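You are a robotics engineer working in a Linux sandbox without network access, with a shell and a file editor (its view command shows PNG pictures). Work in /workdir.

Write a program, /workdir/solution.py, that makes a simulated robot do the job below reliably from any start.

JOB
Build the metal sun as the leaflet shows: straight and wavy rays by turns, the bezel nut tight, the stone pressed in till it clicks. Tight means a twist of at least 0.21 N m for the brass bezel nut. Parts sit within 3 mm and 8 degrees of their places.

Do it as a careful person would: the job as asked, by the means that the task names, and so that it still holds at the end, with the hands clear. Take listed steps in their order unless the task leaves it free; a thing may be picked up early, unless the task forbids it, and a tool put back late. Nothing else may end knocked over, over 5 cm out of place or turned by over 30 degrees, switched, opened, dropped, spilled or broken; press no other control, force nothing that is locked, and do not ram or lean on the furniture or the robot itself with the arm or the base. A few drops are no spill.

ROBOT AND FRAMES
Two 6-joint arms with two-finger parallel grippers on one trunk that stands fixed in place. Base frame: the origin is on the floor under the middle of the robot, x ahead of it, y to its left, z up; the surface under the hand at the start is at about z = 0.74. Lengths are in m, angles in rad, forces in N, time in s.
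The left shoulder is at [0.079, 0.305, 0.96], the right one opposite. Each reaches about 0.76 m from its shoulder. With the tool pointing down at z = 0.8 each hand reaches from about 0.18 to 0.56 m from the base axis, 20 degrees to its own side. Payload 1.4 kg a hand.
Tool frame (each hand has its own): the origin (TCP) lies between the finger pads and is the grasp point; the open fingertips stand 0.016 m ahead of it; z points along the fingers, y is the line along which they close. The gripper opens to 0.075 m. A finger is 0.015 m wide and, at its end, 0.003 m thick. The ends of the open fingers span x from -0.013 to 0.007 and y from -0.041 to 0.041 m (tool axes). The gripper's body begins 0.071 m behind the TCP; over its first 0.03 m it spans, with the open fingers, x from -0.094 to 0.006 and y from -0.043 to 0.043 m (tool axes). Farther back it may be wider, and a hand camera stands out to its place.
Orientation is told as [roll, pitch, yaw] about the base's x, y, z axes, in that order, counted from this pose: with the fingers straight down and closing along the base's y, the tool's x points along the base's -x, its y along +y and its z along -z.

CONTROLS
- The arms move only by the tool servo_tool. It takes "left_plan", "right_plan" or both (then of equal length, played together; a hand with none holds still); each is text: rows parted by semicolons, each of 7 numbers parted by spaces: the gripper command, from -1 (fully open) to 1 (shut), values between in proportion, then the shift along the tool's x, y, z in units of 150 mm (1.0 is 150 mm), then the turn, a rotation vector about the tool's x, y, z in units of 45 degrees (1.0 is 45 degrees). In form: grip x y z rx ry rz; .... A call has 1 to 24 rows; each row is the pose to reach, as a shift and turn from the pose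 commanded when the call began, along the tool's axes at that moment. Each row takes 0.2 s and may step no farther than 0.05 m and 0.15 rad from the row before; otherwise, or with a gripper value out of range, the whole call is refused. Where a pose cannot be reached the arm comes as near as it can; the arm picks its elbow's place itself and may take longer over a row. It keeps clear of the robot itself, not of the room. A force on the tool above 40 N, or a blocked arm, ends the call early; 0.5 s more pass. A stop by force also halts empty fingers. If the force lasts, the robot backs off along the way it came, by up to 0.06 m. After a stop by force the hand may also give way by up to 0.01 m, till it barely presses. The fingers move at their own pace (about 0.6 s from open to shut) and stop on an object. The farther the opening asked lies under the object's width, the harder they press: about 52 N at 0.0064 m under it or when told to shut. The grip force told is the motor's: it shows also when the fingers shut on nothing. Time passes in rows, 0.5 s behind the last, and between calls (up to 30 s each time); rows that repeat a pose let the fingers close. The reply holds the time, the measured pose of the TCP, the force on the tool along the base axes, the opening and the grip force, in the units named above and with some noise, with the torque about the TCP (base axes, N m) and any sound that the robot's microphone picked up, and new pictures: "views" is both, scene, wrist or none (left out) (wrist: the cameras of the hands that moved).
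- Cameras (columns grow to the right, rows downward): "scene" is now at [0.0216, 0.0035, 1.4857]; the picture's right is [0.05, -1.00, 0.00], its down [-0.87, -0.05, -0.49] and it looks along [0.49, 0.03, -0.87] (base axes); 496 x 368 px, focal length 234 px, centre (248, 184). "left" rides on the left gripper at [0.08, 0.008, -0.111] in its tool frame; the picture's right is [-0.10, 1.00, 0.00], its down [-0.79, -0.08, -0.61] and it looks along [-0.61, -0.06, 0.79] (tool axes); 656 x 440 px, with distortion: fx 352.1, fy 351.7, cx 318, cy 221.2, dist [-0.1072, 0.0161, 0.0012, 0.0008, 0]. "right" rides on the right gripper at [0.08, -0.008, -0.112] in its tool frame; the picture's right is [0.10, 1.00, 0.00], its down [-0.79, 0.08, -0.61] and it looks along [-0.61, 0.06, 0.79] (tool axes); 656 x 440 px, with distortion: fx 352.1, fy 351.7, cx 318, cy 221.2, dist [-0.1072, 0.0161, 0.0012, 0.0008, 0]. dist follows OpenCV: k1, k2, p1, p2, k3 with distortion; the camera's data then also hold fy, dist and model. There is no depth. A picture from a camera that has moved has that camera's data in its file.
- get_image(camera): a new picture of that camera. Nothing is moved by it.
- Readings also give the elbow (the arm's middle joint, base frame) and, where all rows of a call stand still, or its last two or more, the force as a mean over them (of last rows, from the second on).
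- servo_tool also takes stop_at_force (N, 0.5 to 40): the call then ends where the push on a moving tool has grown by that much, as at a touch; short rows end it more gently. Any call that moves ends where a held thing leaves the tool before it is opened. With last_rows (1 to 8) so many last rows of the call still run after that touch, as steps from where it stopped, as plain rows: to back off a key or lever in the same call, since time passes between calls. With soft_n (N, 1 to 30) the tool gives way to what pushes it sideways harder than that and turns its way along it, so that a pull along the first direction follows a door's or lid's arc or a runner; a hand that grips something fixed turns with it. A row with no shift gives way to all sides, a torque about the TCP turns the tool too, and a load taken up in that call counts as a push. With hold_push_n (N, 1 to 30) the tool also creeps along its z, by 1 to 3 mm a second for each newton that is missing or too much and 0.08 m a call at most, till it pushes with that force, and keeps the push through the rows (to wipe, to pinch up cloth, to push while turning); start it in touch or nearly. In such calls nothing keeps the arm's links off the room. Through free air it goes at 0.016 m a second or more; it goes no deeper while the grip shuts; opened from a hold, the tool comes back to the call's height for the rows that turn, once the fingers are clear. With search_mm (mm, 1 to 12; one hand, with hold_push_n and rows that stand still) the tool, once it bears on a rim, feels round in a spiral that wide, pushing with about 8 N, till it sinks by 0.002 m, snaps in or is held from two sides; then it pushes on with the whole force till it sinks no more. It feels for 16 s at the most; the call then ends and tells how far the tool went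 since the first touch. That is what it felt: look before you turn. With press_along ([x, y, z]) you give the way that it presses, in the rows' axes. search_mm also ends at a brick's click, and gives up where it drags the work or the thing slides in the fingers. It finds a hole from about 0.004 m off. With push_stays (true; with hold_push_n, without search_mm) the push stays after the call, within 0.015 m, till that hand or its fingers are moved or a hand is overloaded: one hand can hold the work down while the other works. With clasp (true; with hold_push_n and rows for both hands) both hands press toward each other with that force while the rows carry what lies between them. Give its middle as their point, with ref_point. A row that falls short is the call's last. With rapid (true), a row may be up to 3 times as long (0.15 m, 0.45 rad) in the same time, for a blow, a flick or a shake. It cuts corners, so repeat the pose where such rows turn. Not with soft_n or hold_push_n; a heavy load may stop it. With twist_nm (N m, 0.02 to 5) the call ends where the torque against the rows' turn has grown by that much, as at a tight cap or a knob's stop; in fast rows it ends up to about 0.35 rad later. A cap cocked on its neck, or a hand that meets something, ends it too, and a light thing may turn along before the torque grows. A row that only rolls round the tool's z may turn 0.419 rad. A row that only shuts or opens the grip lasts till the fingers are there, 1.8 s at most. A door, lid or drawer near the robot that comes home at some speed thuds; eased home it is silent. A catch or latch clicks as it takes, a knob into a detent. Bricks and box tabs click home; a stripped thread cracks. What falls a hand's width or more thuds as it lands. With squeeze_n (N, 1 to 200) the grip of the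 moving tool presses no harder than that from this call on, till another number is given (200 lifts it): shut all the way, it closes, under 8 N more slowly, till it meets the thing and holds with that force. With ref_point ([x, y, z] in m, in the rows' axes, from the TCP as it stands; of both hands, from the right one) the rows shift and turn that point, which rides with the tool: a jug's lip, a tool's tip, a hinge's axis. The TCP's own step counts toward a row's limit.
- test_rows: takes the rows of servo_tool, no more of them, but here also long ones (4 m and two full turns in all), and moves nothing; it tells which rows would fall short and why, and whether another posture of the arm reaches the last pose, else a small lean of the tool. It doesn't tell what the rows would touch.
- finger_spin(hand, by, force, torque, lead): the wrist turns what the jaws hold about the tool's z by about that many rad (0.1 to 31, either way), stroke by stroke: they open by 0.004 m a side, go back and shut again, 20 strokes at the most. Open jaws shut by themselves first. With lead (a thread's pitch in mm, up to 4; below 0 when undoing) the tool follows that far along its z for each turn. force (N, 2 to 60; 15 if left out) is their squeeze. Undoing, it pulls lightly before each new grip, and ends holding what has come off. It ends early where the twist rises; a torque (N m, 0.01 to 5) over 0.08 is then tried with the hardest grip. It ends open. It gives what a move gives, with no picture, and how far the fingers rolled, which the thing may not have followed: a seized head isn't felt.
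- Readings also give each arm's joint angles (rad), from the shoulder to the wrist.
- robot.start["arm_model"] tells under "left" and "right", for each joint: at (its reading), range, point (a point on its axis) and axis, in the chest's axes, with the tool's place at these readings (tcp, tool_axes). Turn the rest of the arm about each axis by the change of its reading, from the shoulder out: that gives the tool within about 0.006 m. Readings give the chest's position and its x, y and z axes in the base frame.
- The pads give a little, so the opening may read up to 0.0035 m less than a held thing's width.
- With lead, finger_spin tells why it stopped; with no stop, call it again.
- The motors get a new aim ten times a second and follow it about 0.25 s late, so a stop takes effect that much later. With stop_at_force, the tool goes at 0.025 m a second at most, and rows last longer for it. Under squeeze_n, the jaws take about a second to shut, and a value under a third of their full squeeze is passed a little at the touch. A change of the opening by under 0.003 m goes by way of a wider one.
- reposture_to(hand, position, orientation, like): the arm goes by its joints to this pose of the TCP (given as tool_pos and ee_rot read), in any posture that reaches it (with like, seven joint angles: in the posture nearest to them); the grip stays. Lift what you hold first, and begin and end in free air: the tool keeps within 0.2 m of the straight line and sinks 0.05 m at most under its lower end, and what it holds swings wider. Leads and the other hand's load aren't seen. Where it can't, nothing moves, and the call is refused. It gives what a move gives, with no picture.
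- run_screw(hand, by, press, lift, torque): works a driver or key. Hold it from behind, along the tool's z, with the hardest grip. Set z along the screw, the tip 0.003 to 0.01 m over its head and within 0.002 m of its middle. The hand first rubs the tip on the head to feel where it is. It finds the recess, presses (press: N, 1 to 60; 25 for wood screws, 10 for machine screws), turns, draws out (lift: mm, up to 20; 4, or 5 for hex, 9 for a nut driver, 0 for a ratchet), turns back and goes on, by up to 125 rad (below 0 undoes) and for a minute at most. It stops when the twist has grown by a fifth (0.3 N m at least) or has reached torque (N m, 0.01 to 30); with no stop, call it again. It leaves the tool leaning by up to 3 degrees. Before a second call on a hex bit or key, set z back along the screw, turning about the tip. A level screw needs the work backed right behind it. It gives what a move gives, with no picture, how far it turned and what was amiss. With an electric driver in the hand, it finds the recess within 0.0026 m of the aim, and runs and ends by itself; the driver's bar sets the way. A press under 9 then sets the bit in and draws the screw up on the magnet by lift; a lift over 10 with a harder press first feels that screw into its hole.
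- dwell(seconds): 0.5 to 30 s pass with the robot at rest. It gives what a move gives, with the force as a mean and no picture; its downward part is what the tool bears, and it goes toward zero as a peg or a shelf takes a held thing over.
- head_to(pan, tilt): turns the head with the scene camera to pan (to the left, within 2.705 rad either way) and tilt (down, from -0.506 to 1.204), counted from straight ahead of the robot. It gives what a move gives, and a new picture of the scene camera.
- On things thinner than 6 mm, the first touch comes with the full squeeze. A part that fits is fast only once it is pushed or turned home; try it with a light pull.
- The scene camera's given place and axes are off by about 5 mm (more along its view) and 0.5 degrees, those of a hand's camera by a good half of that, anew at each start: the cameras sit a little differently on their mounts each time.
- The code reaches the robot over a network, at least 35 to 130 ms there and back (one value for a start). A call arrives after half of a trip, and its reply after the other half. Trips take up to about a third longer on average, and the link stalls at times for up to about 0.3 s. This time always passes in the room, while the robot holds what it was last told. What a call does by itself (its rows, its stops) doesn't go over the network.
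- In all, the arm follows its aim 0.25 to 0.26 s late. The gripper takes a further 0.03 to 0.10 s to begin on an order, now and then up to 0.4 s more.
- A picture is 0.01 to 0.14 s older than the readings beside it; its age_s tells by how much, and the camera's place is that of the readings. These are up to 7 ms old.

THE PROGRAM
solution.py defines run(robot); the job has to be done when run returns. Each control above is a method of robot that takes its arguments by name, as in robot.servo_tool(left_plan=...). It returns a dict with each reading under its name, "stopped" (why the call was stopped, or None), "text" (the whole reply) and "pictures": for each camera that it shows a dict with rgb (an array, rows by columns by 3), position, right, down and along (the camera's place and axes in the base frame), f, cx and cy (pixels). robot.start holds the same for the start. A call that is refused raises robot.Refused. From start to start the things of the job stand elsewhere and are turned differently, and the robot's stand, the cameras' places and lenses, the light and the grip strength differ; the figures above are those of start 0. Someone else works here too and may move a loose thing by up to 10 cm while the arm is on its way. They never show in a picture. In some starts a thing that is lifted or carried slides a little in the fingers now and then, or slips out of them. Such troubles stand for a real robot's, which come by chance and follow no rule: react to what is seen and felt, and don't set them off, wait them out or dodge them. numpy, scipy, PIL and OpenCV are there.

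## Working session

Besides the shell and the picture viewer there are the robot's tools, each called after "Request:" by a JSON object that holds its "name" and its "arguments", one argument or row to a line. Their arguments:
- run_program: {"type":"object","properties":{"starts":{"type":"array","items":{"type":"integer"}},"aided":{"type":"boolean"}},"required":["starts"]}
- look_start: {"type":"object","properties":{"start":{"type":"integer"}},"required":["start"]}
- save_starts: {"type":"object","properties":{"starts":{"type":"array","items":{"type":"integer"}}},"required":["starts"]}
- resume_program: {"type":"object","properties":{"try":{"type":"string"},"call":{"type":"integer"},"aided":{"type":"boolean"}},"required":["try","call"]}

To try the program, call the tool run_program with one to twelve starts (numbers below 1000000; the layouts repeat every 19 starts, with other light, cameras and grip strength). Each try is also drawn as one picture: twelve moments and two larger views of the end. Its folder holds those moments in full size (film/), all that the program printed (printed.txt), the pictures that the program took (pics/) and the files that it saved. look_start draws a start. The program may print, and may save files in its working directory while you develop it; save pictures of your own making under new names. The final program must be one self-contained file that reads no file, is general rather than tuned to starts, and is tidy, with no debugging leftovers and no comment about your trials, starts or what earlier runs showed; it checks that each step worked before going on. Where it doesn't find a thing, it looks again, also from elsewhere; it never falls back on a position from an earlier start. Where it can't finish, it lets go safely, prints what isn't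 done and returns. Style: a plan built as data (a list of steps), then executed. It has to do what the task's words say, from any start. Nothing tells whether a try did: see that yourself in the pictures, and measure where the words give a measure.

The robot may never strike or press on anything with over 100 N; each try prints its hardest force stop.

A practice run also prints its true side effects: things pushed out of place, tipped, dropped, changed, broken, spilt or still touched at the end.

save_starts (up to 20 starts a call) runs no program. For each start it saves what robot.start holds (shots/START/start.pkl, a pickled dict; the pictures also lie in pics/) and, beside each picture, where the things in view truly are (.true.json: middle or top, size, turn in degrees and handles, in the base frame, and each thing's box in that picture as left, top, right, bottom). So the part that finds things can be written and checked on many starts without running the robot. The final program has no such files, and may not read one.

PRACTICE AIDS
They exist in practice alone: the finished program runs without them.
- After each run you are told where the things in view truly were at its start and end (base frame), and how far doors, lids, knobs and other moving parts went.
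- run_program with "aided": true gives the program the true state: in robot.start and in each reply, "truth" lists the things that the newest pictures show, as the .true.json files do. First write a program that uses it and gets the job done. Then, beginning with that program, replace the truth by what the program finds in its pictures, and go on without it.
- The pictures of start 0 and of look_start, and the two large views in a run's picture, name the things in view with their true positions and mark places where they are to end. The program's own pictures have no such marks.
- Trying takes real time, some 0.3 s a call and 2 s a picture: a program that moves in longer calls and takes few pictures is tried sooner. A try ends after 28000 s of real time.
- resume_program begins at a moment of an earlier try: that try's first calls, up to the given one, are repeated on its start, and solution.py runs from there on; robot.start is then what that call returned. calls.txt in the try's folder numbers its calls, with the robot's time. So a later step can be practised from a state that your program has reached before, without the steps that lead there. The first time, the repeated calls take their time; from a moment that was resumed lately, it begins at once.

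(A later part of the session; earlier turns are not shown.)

```bash
cd /workdir && cat src/b_shapes.py src/c_vision.py
```

```text
# ---------------------------------------------------------------- models of the parts (faces in mm)

class Shape:
    """A mesh, with sample points along its edges."""

    def __init__(self, faces, gap=1.2 * MM):
        corners = np.concatenate([np.array(f, float) for f in faces])
        _, first, index = np.unique(corners.round(4) + 0.0, axis=0, return_index=True, return_inverse=True)
        self.corners = v = corners[first] * MM
        triangles, normals = [], {}
        for ids in np.split(index.ravel(), np.cumsum([len(f) for f in faces])[:-1]):
            ids = list(dict.fromkeys(ids))
            normal = np.cross(v[ids], np.roll(v[ids], -1, 0)).sum(0)
            if len(ids) < 3 or norm(normal) < 1e-10:
                continue
            triangles += [(ids[0], a, b) for a, b in zip(ids[1:], ids[2:])]
            for a, b in zip(ids, ids[1:] + ids[:1]):
                normals.setdefault((min(a, b), max(a, b)), []).append(normal / norm(normal))
        samples = []
        for (a, b), pair in normals.items():
            if len(pair) == 2 and pair[0] @ pair[1] < 0.9999:
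                along = v[b] - v[a]
                count = max(1, round(norm(along) / gap))
                samples += [(v[a] + along * (i + 0.5) / count, along / norm(along), *pair) for i in range(count)]
        self.points, self.tangents, self.left, self.right = np.array(samples).transpose(1, 0, 2)
        self.crease = (self.left * self.right).sum(1) < 0.85
        self.triangles = v[np.array(triangles)]

    @staticmethod
    def joined(members):
        """One shape out of (shape, pose) pairs."""
        whole = copy.copy(members[0][0])
        for name in "corners", "points", "triangles":
            setattr(whole, name, np.concatenate([carry(m, getattr(shape, name)) for shape, m in members]))
        for name in "tangents", "left", "right":
            setattr(whole, name, np.concatenate([getattr(shape, name) @ m[:3, :3].T for shape, m in members]))
        whole.crease = np.concatenate([shape.crease for shape, _ in members])
        return whole

    def hides(self, eye, points):
        """Which of the points lie behind the mesh as seen from the eye."""
        a, b, c = (self.triangles - eye).transpose(1, 0, 2)
        volume = np.einsum("ij,ij->i", a, np.cross(b, c))
        front = volume < -1e-14
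        a, b, c, volume = a[front], b[front], c[front], volume[front, None]
        sides = np.float32([np.cross(p, q) / volume for p, q in ((b, c), (c, a), (a, b))])
        hidden = np.zeros(len(points), bool)
        for i in range(0, len(points), 64):
            u, v, w = sides @ np.float32(points[i:i + 64] - eye).T
            hidden[i:i + 64] = ((np.minimum(np.minimum(u, v), w) > 0) & (u + v + w > 1.002)).any(0)
        return hidden

    def edges_seen(self, eye):
        """Indices of the samples on outlines and creases that show from the eye."""
        left, right = (((eye - self.points) * n).sum(1) > 0 for n in (self.left, self.right))
        k = np.flatnonzero((left != right) | (self.crease & left))
        return k[~self.hides(eye, self.points[k])]


def loft(rings):
    sides = [[a[i - 1], a[i], b[i], b[i - 1]] for a, b in zip(rings, rings[1:]) for i in range(len(a))]
    return sides + [list(rings[0])[::-1], list(rings[-1])]


def turned(profile, count=40):
    t = np.arange(count) * 2 * np.pi / count
    return loft([np.c_[r * np.cos(t), r * np.sin(t), np.full(count, z)] for r, z in profile])


def hub_faces(radius=46, top=7.7, floor=2, inner=30.9, wide=6.95, narrow=5.0, chamfer=0.8, stud=3.9, tip=28.7):
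    def point(k, y, z, x=None):
        return carry(spin(k * np.pi / 5), [x or np.sqrt(radius ** 2 - y ** 2), y, z])

    faces, middle = [], []
    for k in range(10):
        rings = [[point(k, -narrow - e, z), point(k, -wide - e, z, inner - e),
                  point(k, wide + e, z, inner - e), point(k, narrow + e, z)]
                 for e, z in ((0, floor), (0, top - chamfer), (chamfer, top))]
        faces += [[a[i], a[i + 1], b[i + 1], b[i]] for a, b in zip(rings, rings[1:]) for i in range(3)]
        faces.append([point(k, 0, floor)] + rings[0][::-1])
        faces.append([point(k + 0.5, 0, top), point(k + 1, -narrow - chamfer, top),
                      point(k + 1, -wide - chamfer, top, inner - chamfer), *rings[2][2:]])
        middle += rings[2][1:3]
        for s, j in ((1, k), (-1, k + 1)):
            y = s * narrow
            faces.append([point(k + 0.5, 0, 0), point(k + 0.5, 0, top), point(j, y + s * chamfer, top),
                          point(j, y, top - chamfer), point(j, y, floor), point(j, y, 0)][::s])
            faces.append([point(j, y, 0), point(j, y, floor), point(j, 0, floor), point(j, 0, 0)][::s])
            faces.append([(0, 0, 0), point(j, 0, 0), point(j, y, 0), point(k + 0.5, 0, 0)][::-s])
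    return faces + [middle] + turned([(stud, top), (stud, tip - 1), (stud - 1, tip)], 16)


def ray_faces(spine):
    """A ray along x; the origin lies under its shoulder, and its dovetail tab behind that."""
    length, rings = spine[-1][0], []
    for x, y in spine:
        half = np.interp(x, [22, length], [9, 1.28])
        ridge = np.interp(x, [3, 8, 22, length], [7.5, 10.5, 10.5, 8.3])
        rings.append([(x, y + half, 0), (x, y + half, 7.5), (x, y, ridge), (x, y - half, 7.5), (x, y - half, 0)])
    tab = [[(x, y, 2.4), (x, y, 7.6), (x, -y, 7.6), (x, -y, 2.4)] for x, y in ((-15.25, 6.6), (0, 4.7))]
    return loft(tab)[:-1] + loft(rings)


def finger_faces():
    """The finger on the +y side with the jaws shut, in the tool frame."""
    sections = (16, 6, -5.4, 0, 3.1), (-9.7, 5.5, -30.8, 1.4, 8.1), (-58, 3, -65.7, 2.3, 31.2)
    return loft([[(front, y0, z), (back, y0, z), (back, y1, z), (front, y1, z)]
                 for z, front, back, y0, y1 in sections])


def jaws(opening):
    finger = [np.array(f) + [0, opening / 2 / MM, 0] for f in finger_faces()]
    return Shape(finger + [(f * [1, -1, 1])[::-1] for f in finger])


WAVE = [(0, 0), (3, 0), (8, 0), (12, 0.68), (16, 2.27), (19, 3.29), (22, 3.53), (25, 2.51), (29, -0.3),
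        (33, -2.96), (36, -4.28), (39, -4.78), (42, -4.32), (46, -2.36), (51, 1.18), (55, 3.56), (58, 4.55),
        (61.6, 4.45)]
SHAPES = {
    "hub": Shape(hub_faces()),
    "straight": Shape(ray_faces([(0, 0), (3, 0), (8, 0), (22, 0), (71.7, 0)])),
    "wavy": Shape(ray_faces(WAVE)),
    "plate": Shape(turned([(45, 0), (45, 1.5), (21.1, 4), (21.1, 13), (4.2, 13), (4.2, 0)], 48)[:-1]),
    "nut": Shape(turned([(15.8, 0), (15.8, 10.5), (14.7, 10.5), (14.7, 15.4), (13.1, 15.0), (13.1, 12.1)])),
    "stone": Shape(turned([(13, 0), (12.7, 10.3), (10, 12.4), (6, 14.2), (0.5, 15)])),
}
RAYS = ("straight", "wavy")
NAMES = {"hub": "hub", "straight": "straight ray", "wavy": "wavy ray", "plate": "face plate", "nut": "bezel nut",
         "stone": "stone"}
WIDTHS = {"hub": 7.8 * MM, "straight": 18 * MM, "wavy": 20 * MM, "plate": 42.2 * MM, "nut": 31.6 * MM, "stone": 26 * MM}
WEIGHTS = {"hub": 3.0, "plate": 3.5, "straight": 0.8, "wavy": 0.8, "nut": 0.7, "stone": 0.3}    # N
DISCS = {kind: np.array(discs) * MM for kind, discs in {    # what a part covers: x, y, height, radius
    "hub": [(0, 0, 8, 46), (0, 0, 29, 4)], "plate": [(0, 0, 4, 45), (0, 0, 13, 21)],
    "nut": [(0, 0, 16, 16)], "stone": [(0, 0, 15, 13)],
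    "straight": [(-9, 0, 8, 8), (5, 0, 10, 10), (19, 0, 10, 10), (33, 0, 10, 8), (46, 0, 10, 7), (57, 0, 9, 6),
                 (67, 0, 9, 5)],
    "wavy": [(-9, 0, 8, 8), (5, 0, 10, 10), (19, 3, 10, 10), (33, -3, 10, 8), (45, -3, 10, 7), (56, 3, 9, 6)]}.items()}


# ---------------------------------------------------------------- the parts and their places in the sun

SUN_RADIUS = 0.12
PLACES = {"plate": shift(z=7.7 * MM), "nut": shift(z=20.7 * MM), "stone": shift(z=33 * MM)}
THREAD, PITCH = 7 * MM, 1.25 * MM    # how far the nut runs down the stud, in all and in one turn


@dataclass(eq=False)
class Part:
    kind: str
    pose: np.ndarray = None     # in the base frame; None while it isn't known
    place: np.ndarray = None    # in the hub's frame, once it's built in
    fittings: tuple = ()        # the parts that are to be built into this one
    astray: bool = False        # it lies askew, upside down or on other parts
    last: np.ndarray = None     # where it was when it went missing
    fumbles: tuple = ()         # the grasps tried on it that haven't brought it any further

    @property
    def built(self):
        return [p for p in self.fittings if p.place is not None]

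    def shape_without(self, part):
        """Its shape with what is built into it, save for one part."""
        members = [(p.shape, p.place) for p in self.built if p is not part]
        return Shape.joined([(SHAPES[self.kind], np.eye(4))] + members)

    @property
    def shape(self):
        return self.shape_without(None) if self.built else SHAPES[self.kind]

    @property
    def xy(self):
        """The middle of the part."""
        return carry(self.pose, [0.025 * (self.kind in RAYS), 0, 0])[:2]

    @property
    def discs(self):
        """What it covers: rows of x, y, top and radius."""
        discs = DISCS[self.kind]
        top, foot = (carry(self.pose, discs[:, :3] * [1, 1, z]) for z in (1, 0))
        rise = discs[:, 3] * np.sin(tilt_of(self.pose))
        return np.c_[(top + foot)[:, :2] / 2, np.maximum(top, foot)[:, 2] + rise, discs[:, 3]]


def seat(pocket):
    """The pose of a ray in a pocket, in the hub's frame."""
    return spin(pocket * np.pi / 5) @ shift(47.3 * MM)


def pocket_of(place):
    return round(yaw_of(place) * 5 / np.pi) % 10


def proper_place(kind, place):
    return seat(pocket_of(place)) if kind in RAYS else PLACES[kind]


def sits_well(kind, place):
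    """Whether a pose in the hub's frame is a place for this kind of part, be it not yet screwed or pressed home."""
    miss = inv(proper_place(kind, place)) @ place
    turn = norm(as_vector(miss)[3:]) if kind in RAYS else tilt_of(miss)
    rise = miss[2, 3] - {"nut": THREAD, "stone": 3.5 * MM}.get(kind, 0)
    return norm(miss[:2, 3]) < 2.6 * MM and rise < 2.2 * MM and turn < 6 * DEG


# ---------------------------------------------------------------- pictures

@dataclass
class Fit:
    pose: np.ndarray      # of the thing, in the camera's frame
    weight: np.ndarray    # information matrix, for steps in the thing's frame
    score: float          # how many edge pixels agree
    share: float          # the share of the unhidden model edges that was found

    @property
    def merit(self):
        return self.score * self.share


class Picture:
    """One camera picture. `camera` is the best guess of the camera's pose in the base frame."""

    def __init__(self, data):
        self.rgb = np.ascontiguousarray(data["rgb"])
        self.focal = np.array([data["f"], data.get("fy", data["f"])])
        self.centre = np.array([data["cx"], data["cy"]])
        self.dist = data.get("dist", (0,) * 5)
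        axes = np.transpose([data["right"], data["down"], data["along"]])
        self.camera = pose(data["position"], Rotation.from_matrix(axes).as_matrix())
        self.hidden = np.zeros(self.rgb.shape[:2], np.uint8)    # what the hand and its load cover
        self.known = self.hidden.copy()                         # what is accounted for
        self.edges = self.find_edges()

    def project(self, points):
        depth = np.maximum(points[..., 2], 1e-3)
        x, y = (np.clip(points[..., i] / depth, -2, 2) for i in (0, 1))
        k1, k2, p1, p2, k3 = self.dist
        r2 = x * x + y * y
        gain = 1 + r2 * (k1 + r2 * (k2 + r2 * k3))
        return np.stack([x * gain + 2 * p1 * x * y + p2 * (r2 + 2 * x * x),
                         y * gain + p1 * (r2 + 2 * y * y) + 2 * p2 * x * y], -1) * self.focal + self.centre

    def slid_to(self, where, height):
        """A pose (base frame) moved along its line of sight to this height."""
        towards = self.camera[:3, 3] - where[:3, 3]
        return shift(*(towards * (height - where[2, 3]) / towards[2])) @ where

    def find_edges(self):
        """Sub-pixel colour edges: places, normals and weights."""
        size, angle = gradients(self.rgb)
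        v, u = np.indices(size.shape, np.float32)
        nu, nv = np.cos(angle), np.sin(angle)
        before, after = (cv2.remap(size, u + s * nu, v + s * nv, cv2.INTER_LINEAR) for s in (-1, 1))
        k = (size > before) & (size >= after) & (size > max(2.0, 2.5 * np.median(size)))
        k[:2] = k[-2:] = k[:, :2] = k[:, -2:] = False
        offset = 0.5 * (before[k] - after[k]) / (before[k] + after[k] - 2 * size[k])
        normals = np.c_[nu[k], nv[k]]
        return np.c_[u[k], v[k]] + offset[:, None] * normals, normals, np.minimum(size[k] / 10, 1)

    def shows(self, pixels):
        u, v = np.round(pixels).astype(int).T
        rows, cols = self.hidden.shape
        inside = (u > 1) & (v > 1) & (u < cols - 2) & (v < rows - 2)
        return inside & (self.hidden[v.clip(0, rows - 1), u.clip(0, cols - 1)] == 0)

    def mask(self, shape, where, margin):
        """The pixels that a shape (posed in the camera's frame) covers."""
        mask = fill(self.hidden.shape, self.project(carry(where, shape.triangles)))
        return cv2.dilate(mask, cv2.getStructuringElement(cv2.MORPH_ELLIPSE, (2 * margin + 1,) * 2))

    def hide(self, shape, where):
        self.hidden |= self.mask(shape, where, 3)

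    def has_colour(self, kind, where):
        """Whether enough of what a part (posed in the camera's frame) covers has that part's colour."""
        red, green, blue = balanced(self.rgb.astype(np.float32))[0][self.mask(SHAPES[kind], where, 0) > self.hidden].T
        warmth, copper = (red - blue) / (red + green + blue + 20), red - green > 0.47 * (red - blue)
        suits = warmth < -0.12 if kind == "stone" else (warmth > 0.1) & (copper == (kind in ("wavy", "plate")))
        return suits.sum() > 0.15 * len(suits)

    def explain(self, shape, where):
        """Leave out the edges and the colour of a known thing, so that what lies on it stands out."""
        pixels = self.project(carry(where, shape.points[shape.edges_seen(inv(where)[:3, 3])]))
        blue = cv2.dilate(np.uint8(colour_match(self.rgb.astype(np.float32), "stone") > 0), np.ones((5, 5)))
        u, v = np.round(self.edges[0]).astype(int).T
        keep = (cKDTree(pixels).query(self.edges[0])[0] > 2.0) | (blue[v, u] > 0) & (shape is not SHAPES["stone"])
        self.edges = tuple(values[keep] for values in self.edges)
        self.known |= self.mask(shape, where, 1)

    def pair_edges(self, shape, where, samples, reach):
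        """Pair each edge pixel with a model sample that is near and runs the same way."""
        places, normals, weights = self.edges
        points = carry(where, shape.points[samples])
        pixels = self.project(points)
        along = (self.project(points + 1e-4 * shape.tangents[samples] @ where[:3, :3].T) - pixels) @ [1, 1j]
        along = np.exp(1j * np.angle(along))
        near = np.flatnonzero(((places > pixels.min(0) - reach) & (places < pixels.max(0) + reach)).all(1))
        near = near[self.shows(places[near])]
        distance, j = cKDTree(pixels, balanced_tree=False).query(places[near], k=6, distance_upper_bound=reach + 2)
        j = np.minimum(j, len(samples) - 1)
        step = ((places[near] @ [1, 1j])[:, None] - (pixels @ [1, 1j])[j]) / along[j]
        square = np.abs(((normals[near] @ [1, 1j])[:, None] / along[j]).imag) > 0.9
        cost = np.abs(step.imag) + 0.1 * np.abs(step.real)
        cost[np.isinf(distance) | (np.abs(step.real) > 2.2) | ~square] = 100
        good = cost.min(1, initial=100) < reach
        j, near = j[good, cost[good].argmin(1)], near[good]
        return samples[j], places[near], np.c_[-along[j].imag, along[j].real], weights[near]

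    def fit(self, shape, guess, spread, reaches=(8, 6, 4, 3, 2, 1.5, 1.2), behind=()):
        """Fit a shape's edges; spread holds the guess's deviations, or its covariance.

        `behind` lists (shape, pose) of things that may hide some of the edges.
        """
        where, prior = guess, np.linalg.inv(spread if np.ndim(spread) == 2 else np.diag(np.square(spread)))
        for i, reach in enumerate(reaches):
            if i % 3 == 0:
                samples = shape.edges_seen(inv(where)[:3, 3])
                for other, there in behind:
                    points = carry(inv(there) @ where, shape.points[samples])
                    samples = samples[~other.hides(inv(there)[:3, 3], points)]
                if len(samples) < 10:
                    return Fit(guess, np.zeros((6, 6)), 0.0, 0.0)
            j, places, across, weights = self.pair_edges(shape, where, samples, reach)
            for _ in range(2):
                points = carry(where, shape.points[j])
                pixels = self.project(points)
                miss = ((places - pixels) * across).sum(1)
                slope = ((self.project(points + 1e-5 * where[:3, :3].T[:, None]) - pixels) * across).sum(2).T / 1e-5
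                slope = np.c_[slope, np.cross(shape.points[j], slope)]
                trust = weights / (1 + (3 * miss / reach) ** 2) * (0.6 / reach) ** 2
                weight = slope.T @ (slope * trust[:, None])
                pull = slope.T @ (trust * miss) + prior @ as_vector(inv(where) @ guess)
                where = where @ as_pose(np.linalg.solve(weight + prior, pull))
        pixels = self.project(carry(where, shape.points[samples]))
        pixels, close = pixels[self.shows(pixels)], places[np.abs(miss) < 0.9]
        found = (cKDTree(close).query(pixels)[0] < 2).sum() if len(close) else 0
        return Fit(where, weight, (weights * np.exp(-2 * miss ** 2)).sum(), found / max(len(pixels), 30))

    def from_above(self, frame, x, y, image=None):
        """The picture, or an image like it, laid on the plane z = 0 of a frame, with its rows along y."""
        grid = np.stack([*np.meshgrid(x, y), np.zeros((len(y), len(x)))], -1)
        pixels = self.project(carry(inv(self.camera) @ frame, grid)).astype(np.float32)
        return cv2.remap(self.rgb if image is None else image, pixels, None, cv2.INTER_LINEAR).astype(np.float32)

    def evidence(self, kind, plane, steps):
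        """Three charts of a plane: how well the colour suits a kind of part, and which way edges run (two)."""
        image = self.from_above(plane, steps, steps)
        fresh = self.from_above(plane, steps, steps, np.float32(self.hidden | self.known * (kind != "stone") == 0))
        marks, (u, v) = np.zeros(self.hidden.shape, np.float32), np.round(self.edges[0]).astype(int).T
        marks[v, u] = self.edges[2] * (self.hidden[v, u] == 0)
        strength, angle = self.from_above(plane, steps, steps, cv2.dilate(marks, None)), gradients(image)[1]
        runs = cv2.GaussianBlur(np.dstack([np.cos(2 * angle), np.sin(2 * angle)]) * -strength[..., None], (0, 0), 1)
        return np.dstack([colour_match(image, kind) * fresh, 2 * runs])

    def search(self, kind, shape, attitudes, xy, radius, height=0.0, by_edges=False):
        """The likeliest distinct poses (base frame) of a shape that rests near xy in one of these attitudes."""
        middle = (shape.corners.min(0) + shape.corners.max(0)) / 2 * (kind in RAYS)
        size = norm(shape.corners - middle).max()
        cell = MM if radius + size < 0.1 else 1.5 * MM
        half, play = int(size / cell) + 14, int(radius / cell)
        plane = on_table(xy, height=height + 6 * MM)
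        evidence = self.evidence(kind, plane, np.arange(-half - play, half + play + 1) * cell)
        eye, found = (inv(plane) @ self.camera)[:3, 3], []
        for attitude in attitudes:
            place = attitude @ pose(-middle)
            place[2, 3] -= carry(place, shape.corners)[:, 2].min() + 6 * MM
            template = imprint(shape, place, eye, half, cell, by_edges)
            scores = cv2.matchTemplate(evidence[..., :template.shape[2]], template, cv2.TM_CCORR)
            for _ in range(2):
                _, score, _, peak = cv2.minMaxLoc(scores)
                found.append((score, plane @ shift(*(np.array(peak) - play) * cell) @ place))
                cv2.circle(scores, peak, int(0.02 / cell), -2, -1)
        distinct = []
        for score, place in sorted(found, key=lambda f: -f[0])[:60]:
            steps = [as_vector(inv(place) @ other) for other in distinct]
            if score > 0.5 and all(norm(s[:3]) > 0.012 or norm(s[3:]) > 0.3 for s in steps):
                distinct.append(place)
        return distinct


def gradients(rgb):
    """The steepness of the colour's change at each pixel, and its direction."""
    channels = np.array([[0.33, 0.4, 0.27], [0.55, 0.15, -0.7], [0.7, -0.9, 0.2]], np.float32)
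    image = cv2.GaussianBlur(rgb.astype(np.float32), (0, 0), 0.7) @ channels.T
    gx, gy = cv2.Scharr(image, -1, 1, 0) / 32, cv2.Scharr(image, -1, 0, 1) / 32
    xx, yy, xy = (gx * gx).sum(2), (gy * gy).sum(2), (gx * gy).sum(2)
    return np.sqrt(0.5 * (xx + yy + np.hypot(xx - yy, 2 * xy))), 0.5 * np.arctan2(2 * xy, xx - yy)


def fill(size, triangles):
    mask = np.zeros(size, np.uint8)
    for triangle in np.round(triangles * 16).astype(np.int32):
        cv2.fillConvexPoly(mask, triangle, 1, shift=4)
    return mask


def imprint(shape, place, eye, half, cell, with_edges):
    """What a shape adds to the charts of Picture.evidence, as a template."""
    def cast(points):
        points = carry(place, points)
        return (eye[:2] + (points[..., :2] - eye[:2]) * eye[2] / (eye[2] - points[..., 2:])) / cell + half

    body = fill((2 * half + 1,) * 2, cast(shape.triangles)).astype(np.float32)
    ring = cv2.dilate(body, np.ones((9, 9))) - body
    template = np.dstack([body / body.sum() - ring / ring.sum()] + [0 * body] * 2 * with_edges)
    if with_edges:
        k = shape.edges_seen(carry(inv(place), eye))
        cells = cast(shape.points[k])
        angle = bearing(cast(shape.points[k] + 1e-4 * shape.tangents[k]) - cells)
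        u, v = np.round(cells).astype(int).clip(0, 2 * half).T
        np.add.at(template[..., 1:], (v, u), heading(2 * angle).T / len(k))
    return template


def balanced(image):
    """The image with the grey table made neutral, and the table's brightness."""
    grey = (image.min(2) > 45) & (np.ptp(image, axis=2) < 0.2 * image.max(2))
    table = np.median(image[grey], axis=0) if grey.sum() > 100 else np.full(3, 150.0)
    return image * (table.mean() / table).astype(np.float32), table.mean()


def colour_match(image, kind):
    """From 1 where the colour suits the part to -1 on the table; 0 where it can't be told."""
    image, level = balanced(image)
    warmth = (image[..., 0] - image[..., 2]) / (image.sum(2) + 20)
    if kind == "stone":
        match = np.clip((-warmth - 0.12) / 0.06, -1, 1)
    else:
        match = np.clip((warmth - 0.07) / 0.05, -1, 1)
        glint = image.mean(2) > min(1.25 * level, 245)
        match[glint] = np.maximum(match[glint], 0.3)
    match[image.max(2) < 25] = 0
    return match
```

```bash
cd /workdir && cat lint.py sub.py && cat x3.py && cat dbg.py | head -70 && grep -n "note(" src/*.py | cut -c1-70 && awk 'length>120 && !/note\(/ {print FILENAME":"FNR": "length}' src/*.py | wc -l
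```

```text
import ast,builtins,sys,dis,types
src=open(sys.argv[1]).read(); code=compile(src,sys.argv[1],'exec'); ns={'__name__':'x'}
import os; os.chdir('/tmp'); sys.modules['x']=types.ModuleType('x'); ns=sys.modules['x'].__dict__; exec(code,ns)
def walk(c):
    for i in dis.get_instructions(c):
        if i.opname=='LOAD_GLOBAL' and i.argval not in ns and not hasattr(builtins,i.argval): print('UNDEFINED',i.argval,c.co_name)
    for k in c.co_consts:
        if isinstance(k,types.CodeType): walk(k)
walk(code)
t=ast.parse(src); attrs={n.attr for n in ast.walk(t) if isinstance(n,ast.Attribute)}; names={n.id for n in ast.walk(t) if isinstance(n,ast.Name) and isinstance(n.ctx,ast.Load)}
defs={n.name for n in ast.walk(t) if isinstance(n,(ast.FunctionDef,ast.ClassDef))}|{n.attr for n in ast.walk(t) if isinstance(n,ast.Attribute) and isinstance(n.ctx,ast.Store)}|{n.id for n in ast.walk(t) if isinstance(n,ast.Name) and isinstance(n.ctx,ast.Store)}
for n in ast.walk(t):
    if isinstance(n,ast.Attribute) and isinstance(n.value,ast.Name) and n.value.id in('self','hand','shop','router','part','picture','grasp') and n.attr not in defs and not n.attr.startswith('__'): print('ATTR?',n.value.id,n.attr,n.lineno)
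if len(sys.argv)>2: print('unused',sorted(d for d in defs if d not in attrs|names and not d.startswith('_')))
def sub(f,a,b):
    f='/workdir/src/'+f if '/' not in f else f
    s=open(f).read(); assert s.count(a)==1,(f,a,s.count(a)); open(f,'w').write(s.replace(a,b))
def between(f,a,z,b):
    """replace from the start of a up to (not including) z"""
    f='/workdir/src/'+f if '/' not in f else f
    s=open(f).read(); assert s.count(a)==1,(f,a,s.count(a)); i=s.index(a); j=s.index(z,i+1) if z else len(s)
    open(f,'w').write(s[:i]+b+s[j:])
_run=run
def run(robot):
    robot=Spy(robot)
    try: _run(robot)
    finally: robot.save()


# ---- development wrapper
import pickle as _pk
np.set_printoptions(suppress=True, linewidth=200, precision=3)
_F = open('dbg.txt', 'w')
def mmdeg(v): return np.r_[v[:3]*1e3, v[3:]/DEG].round(1)
def note(*a): print(*a, file=_F, flush=True)
Hand.note = staticmethod(note)
class Spy:
    def __init__(s, robot):
        s.r = robot; s.start = robot.start; s.Refused = robot.Refused; s.log = []; s.states = {}; s.f = open('log.pkl', 'wb'); s.f.write(b'\x80\x03].'); s.add(('start', {}, robot.start))
        if 'arm_model' not in s.start: s.start['arm_model'] = _pk.load(open('/workdir/shots/0/start.pkl', 'rb'))['arm_model']
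    def __getattr__(s, name):
        def f(**k):
            r = getattr(s.r, name)(**k); s.add((name, k, r))
            known = ('stopped', 'text', 'clock', 'pictures', 'chest', 'head', 'left_', 'right_', 'truth', 'taken', 'stops so far', 'hardest press')
            extra = {a: b for a, b in r.items() if not a.startswith(known) and 'joints allow' not in a}
            if r.get('stopped') or extra or name not in ('servo_tool', 'get_image'): note('#', len(s.log)-1, name, r.get('stopped'), extra)
            if name == 'get_image': note('# pic', len(s.log)-1)
            return r
        return f
    def add(s, e):
        s.f.seek(-1, 1); s.f.write(_pk.dumps(e, protocol=3)[2:-1] + b'a.'); s.f.flush()
        s.log.append((e[0], e[1], {a: b for a, b in e[2].items() if a != 'pictures'}))
    def save(s): _pk.dump(s.states, open('states.pkl', 'wb'))
    def mark(s, shop, title): s.states[len(s.log)-1] = (title, snapshot(shop)); s.save(); return len(s.log)-1
KIND={'sun hub':'hub','straight brass ray':'straight','wavy copper ray':'wavy','copper face plate':'plate','brass bezel nut':'nut','turquoise centre stone':'stone'}

def snapshot(shop):
    P=shop.parts; c=shop.calibration
    return copy.deepcopy(dict(parts=[(p.kind,p.pose,p.place) for p in P],flags=dict(prepared=shop.prepared,twist=shop.twist,pressed=shop.pressed),extra=[(p.astray,p.last) for p in P],sounds=shop.sounds,offset=shop.offset,site=shop.site,builder=shop.builder and shop.builder.side,state=c.state,cover=c.cover,
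        slots={(k if isinstance(k,str) else P.index(k)):v for k,v in c.slots.items()},
        hands=[dict(mount=h.mount,mount_fits=h.mount_fits,aim=h.aim,opening=h.opening,held=h.held,gripped=h.gripped,grip_width=h.grip_width,part=h.part and P.index(h.part)) for h in shop.hands]))
def restore(shop,S):
    P=shop.parts; c=shop.calibration
    for p,(k,a,b) in zip(P,S['parts']): p.pose,p.place=a,b
    shop.offset,shop.site,c.state,c.cover=S['offset'],S['site'],S['state'],S['cover']
    F=dict(S['flags']); F.setdefault('prepared',F.pop('ready',False)); F.pop('clicked',0); shop.__dict__.update(F); shop.sounds[:]=S.get('sounds',[])
    for p,(a,b) in zip(P,S.get('extra',[(False,None)]*14)): p.astray,p.last=a,b
    shop.builder=next((h for h in shop.hands if h.side==S['builder']),None)
    c.slots={(k if isinstance(k,str) else P[k]):v for k,v in S['slots'].items()}
    for h,d in zip(shop.hands,S['hands']):
        h.__dict__.update(d); h.part=None if d['part'] is None else P[d['part']]
def truths(robot,kind):
    for n,k,r in robot.log[::-1]:
        t=[(t['centre'],t['yaw'],t['tilt']) for t in r.get('truth',[]) if KIND.get(t['name'])==kind]
        if t: return t
    return []
src/e_hand.py:163:            self.note("descend", mmdeg(miss), (self.
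src/f_see.py:55:        Hand.note("OFF THE TABLE", hand.side[0], part.
src/f_see.py:58:    Hand.note("measure", hand.side[0], part.kind, mmde
src/f_see.py:73:    Hand.note("held", kind, mmdeg(as_vector(inv(hand.g
src/f_see.py:90:    Hand.note("sun", mmdeg(as_vector(inv(hub.pose) @ p
src/f_see.py:134:    Hand.note("astray?", kind, " | ".join("%d %.2f %s
src/h_route.py:182:        Hand.note("carry", np.round(min(options), 3
src/i_work.py:82:            Hand.note("measure astray", part.kind, mm
src/i_work.py:135:        Hand.note("ADOPT", part.kind, mmdeg(as_vecto
src/i_work.py:160:        Hand.note("survey", len(self.view.spots), (s
src/i_work.py:225:        Hand.note("sits", part.kind, mmdeg(as_vector
src/i_work.py:275:        Hand.note("take", hand.side[0], part.kind, i
src/i_work.py:322:                Hand.note("put away", part.kind, rou
src/i_work.py:347:        Hand.note("rake", hand.side[0], part.kind, (
src/i_work.py:407:            Hand.note("MISS", mmdeg(as_vector(miss))
src/i_work.py:423:            Hand.note("SUNK", round(outwards * 1e3, 
src/i_work.py:447:            Hand.note("site", self.builder.side, sel
src/i_work.py:505:            Hand.note("PULL", round(rise * 1e3, 1), 
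src/i_work.py:536:        Hand.note("TWIST", np.round(felt, 2), idle, 
src/i_work.py:579:            Hand.note("  press", push, hand.reply[ha
src/z_plan.py:37:            Hand.note("=====", step.title, shop.robot
src/z_plan.py:44:            Hand.note("TROUBLE", trouble)
15
```

```bash
cd /workdir && awk 'length>120 && !/\.note\(/ {print FILENAME":"FNR": "$0}' src/*.py; grep -n "\.play(\|\.run(" src/*.py *.py | grep -v "^solution" | cut -c1-150
```

```text
src/e_hand.py:75:         position, orientation, joints = (self.reply[self.side + key] for key in ("_tool_pos", "_ee_rot", "_joint angles"))
src/e_hand.py:193:             return max((picture.fit(fingers, shift(*np.multiply(step, MM)) @ around, [3 * MM] * 3 + [0.004] * 3, reaches)
src/f_see.py:96:     fits = [(p.shape, picture.fit(p.shape, inv(picture.camera) @ p.pose, spread_of(p.kind, 0.003, 0.002, 0.01, 0.03), WIDE))
src/f_see.py:119:             cover = np.linalg.inv(0.2 * fit.weight + np.diag(spread ** -2)) + np.diag(np.square([0.0015] * 3 + [0.01] * 3))
src/g_table.py:104:         unlike = {kind: (np.log(extent / a) / 0.2) ** 2 + ((redness - b) / 0.15) ** 2 + (np.log(slender / c) / 0.35) ** 2
src/h_route.py:18:     return np.array([(x, side * (width / 2 + 0.004), z) for side in (-1, 1) for x, z in ((0.003, 0.015), (-0.006, 0.012))])
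src/h_route.py:61:                 grasps += [Grasp(hand, inv(part.pose) @ tool @ shift(z=-0.016), width, lean, 0.3 * rank) for hand in hands]
src/h_route.py:135:                 clash = np.minimum(self.discs[:, 3] - norm(tips[..., :2] - self.discs[:, :2]), self.discs[:, 2] - tips[..., 2])
src/h_route.py:137:                 options.append((cost + grasp.penalty + 300 * max(clash.max() + 0.002, 0) + 4 * tilt, len(options), grasp))
src/h_route.py:144:                                                  (-0.006, 0.004, 0.012, 0.019, 0.03, 0.042) if part.kind in RAYS else [0]):
src/h_route.py:148:             along, across = ((carry(part.pose, discs[:, :3])[:, :2] - touch) @ np.transpose([away, [-away[1], away[0]]])).T
src/h_route.py:179:             unsafe = (self.room(hand, tools) <= 0).sum() + (self.view.at(self.view.room, points) < discs[:, 3] + 0.02).sum()
src/i_work.py:68:             tool = on_table(xy, outward + yaw, height + 0.016) @ shift(-short - lean * 2.4 * MM) @ pointing(0, lean * DEG)
src/i_work.py:220:             fit = picture.fit(part.shape, hub @ proper, spread_of(part.kind, 0.002, 0.001, 0.02, 0.04), WIDE[2:], behind)
src/i_work.py:321:                 where, part.astray = wheres[np.unravel_index(total.argmin(), total.shape)], part.astray or tilt_of(landing) > 0.1
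src/e_hand.py:97:        self.run(aims + aims[-1:], **options)
src/e_hand.py:106:        self.play(rows[1:], **options)
src/e_hand.py:157:            self.run([self.bearing_load(q) for q in back + back[-1:] + down])
src/e_hand.py:170:        self.play([self.aim + change * min(i / count, 1) for i in range(1, count + 2)])
src/e_hand.py:176:        self.run([(self.aim + aim) / 2] + [aim] * 3)
src/e_hand.py:188:        self.play([self.aim] * 3)
devlib.py:90:        return s.play(h,poses+[(p,R)]*hold,tag,**k)
x4.py:16:                    hand.run(back+back[-1:]+[goal-run_up*s+way*hand.FRICTION for s in prof])
x7.py:5:    hand.run(list(np.linspace(hand.aim,hand.q+d+np.clip(2*d,-hand.FRICTION,hand.FRICTION)*.7,rows+1)[1:])+[hand.q+d+np.clip(2*d,-hand.FRICTION
```

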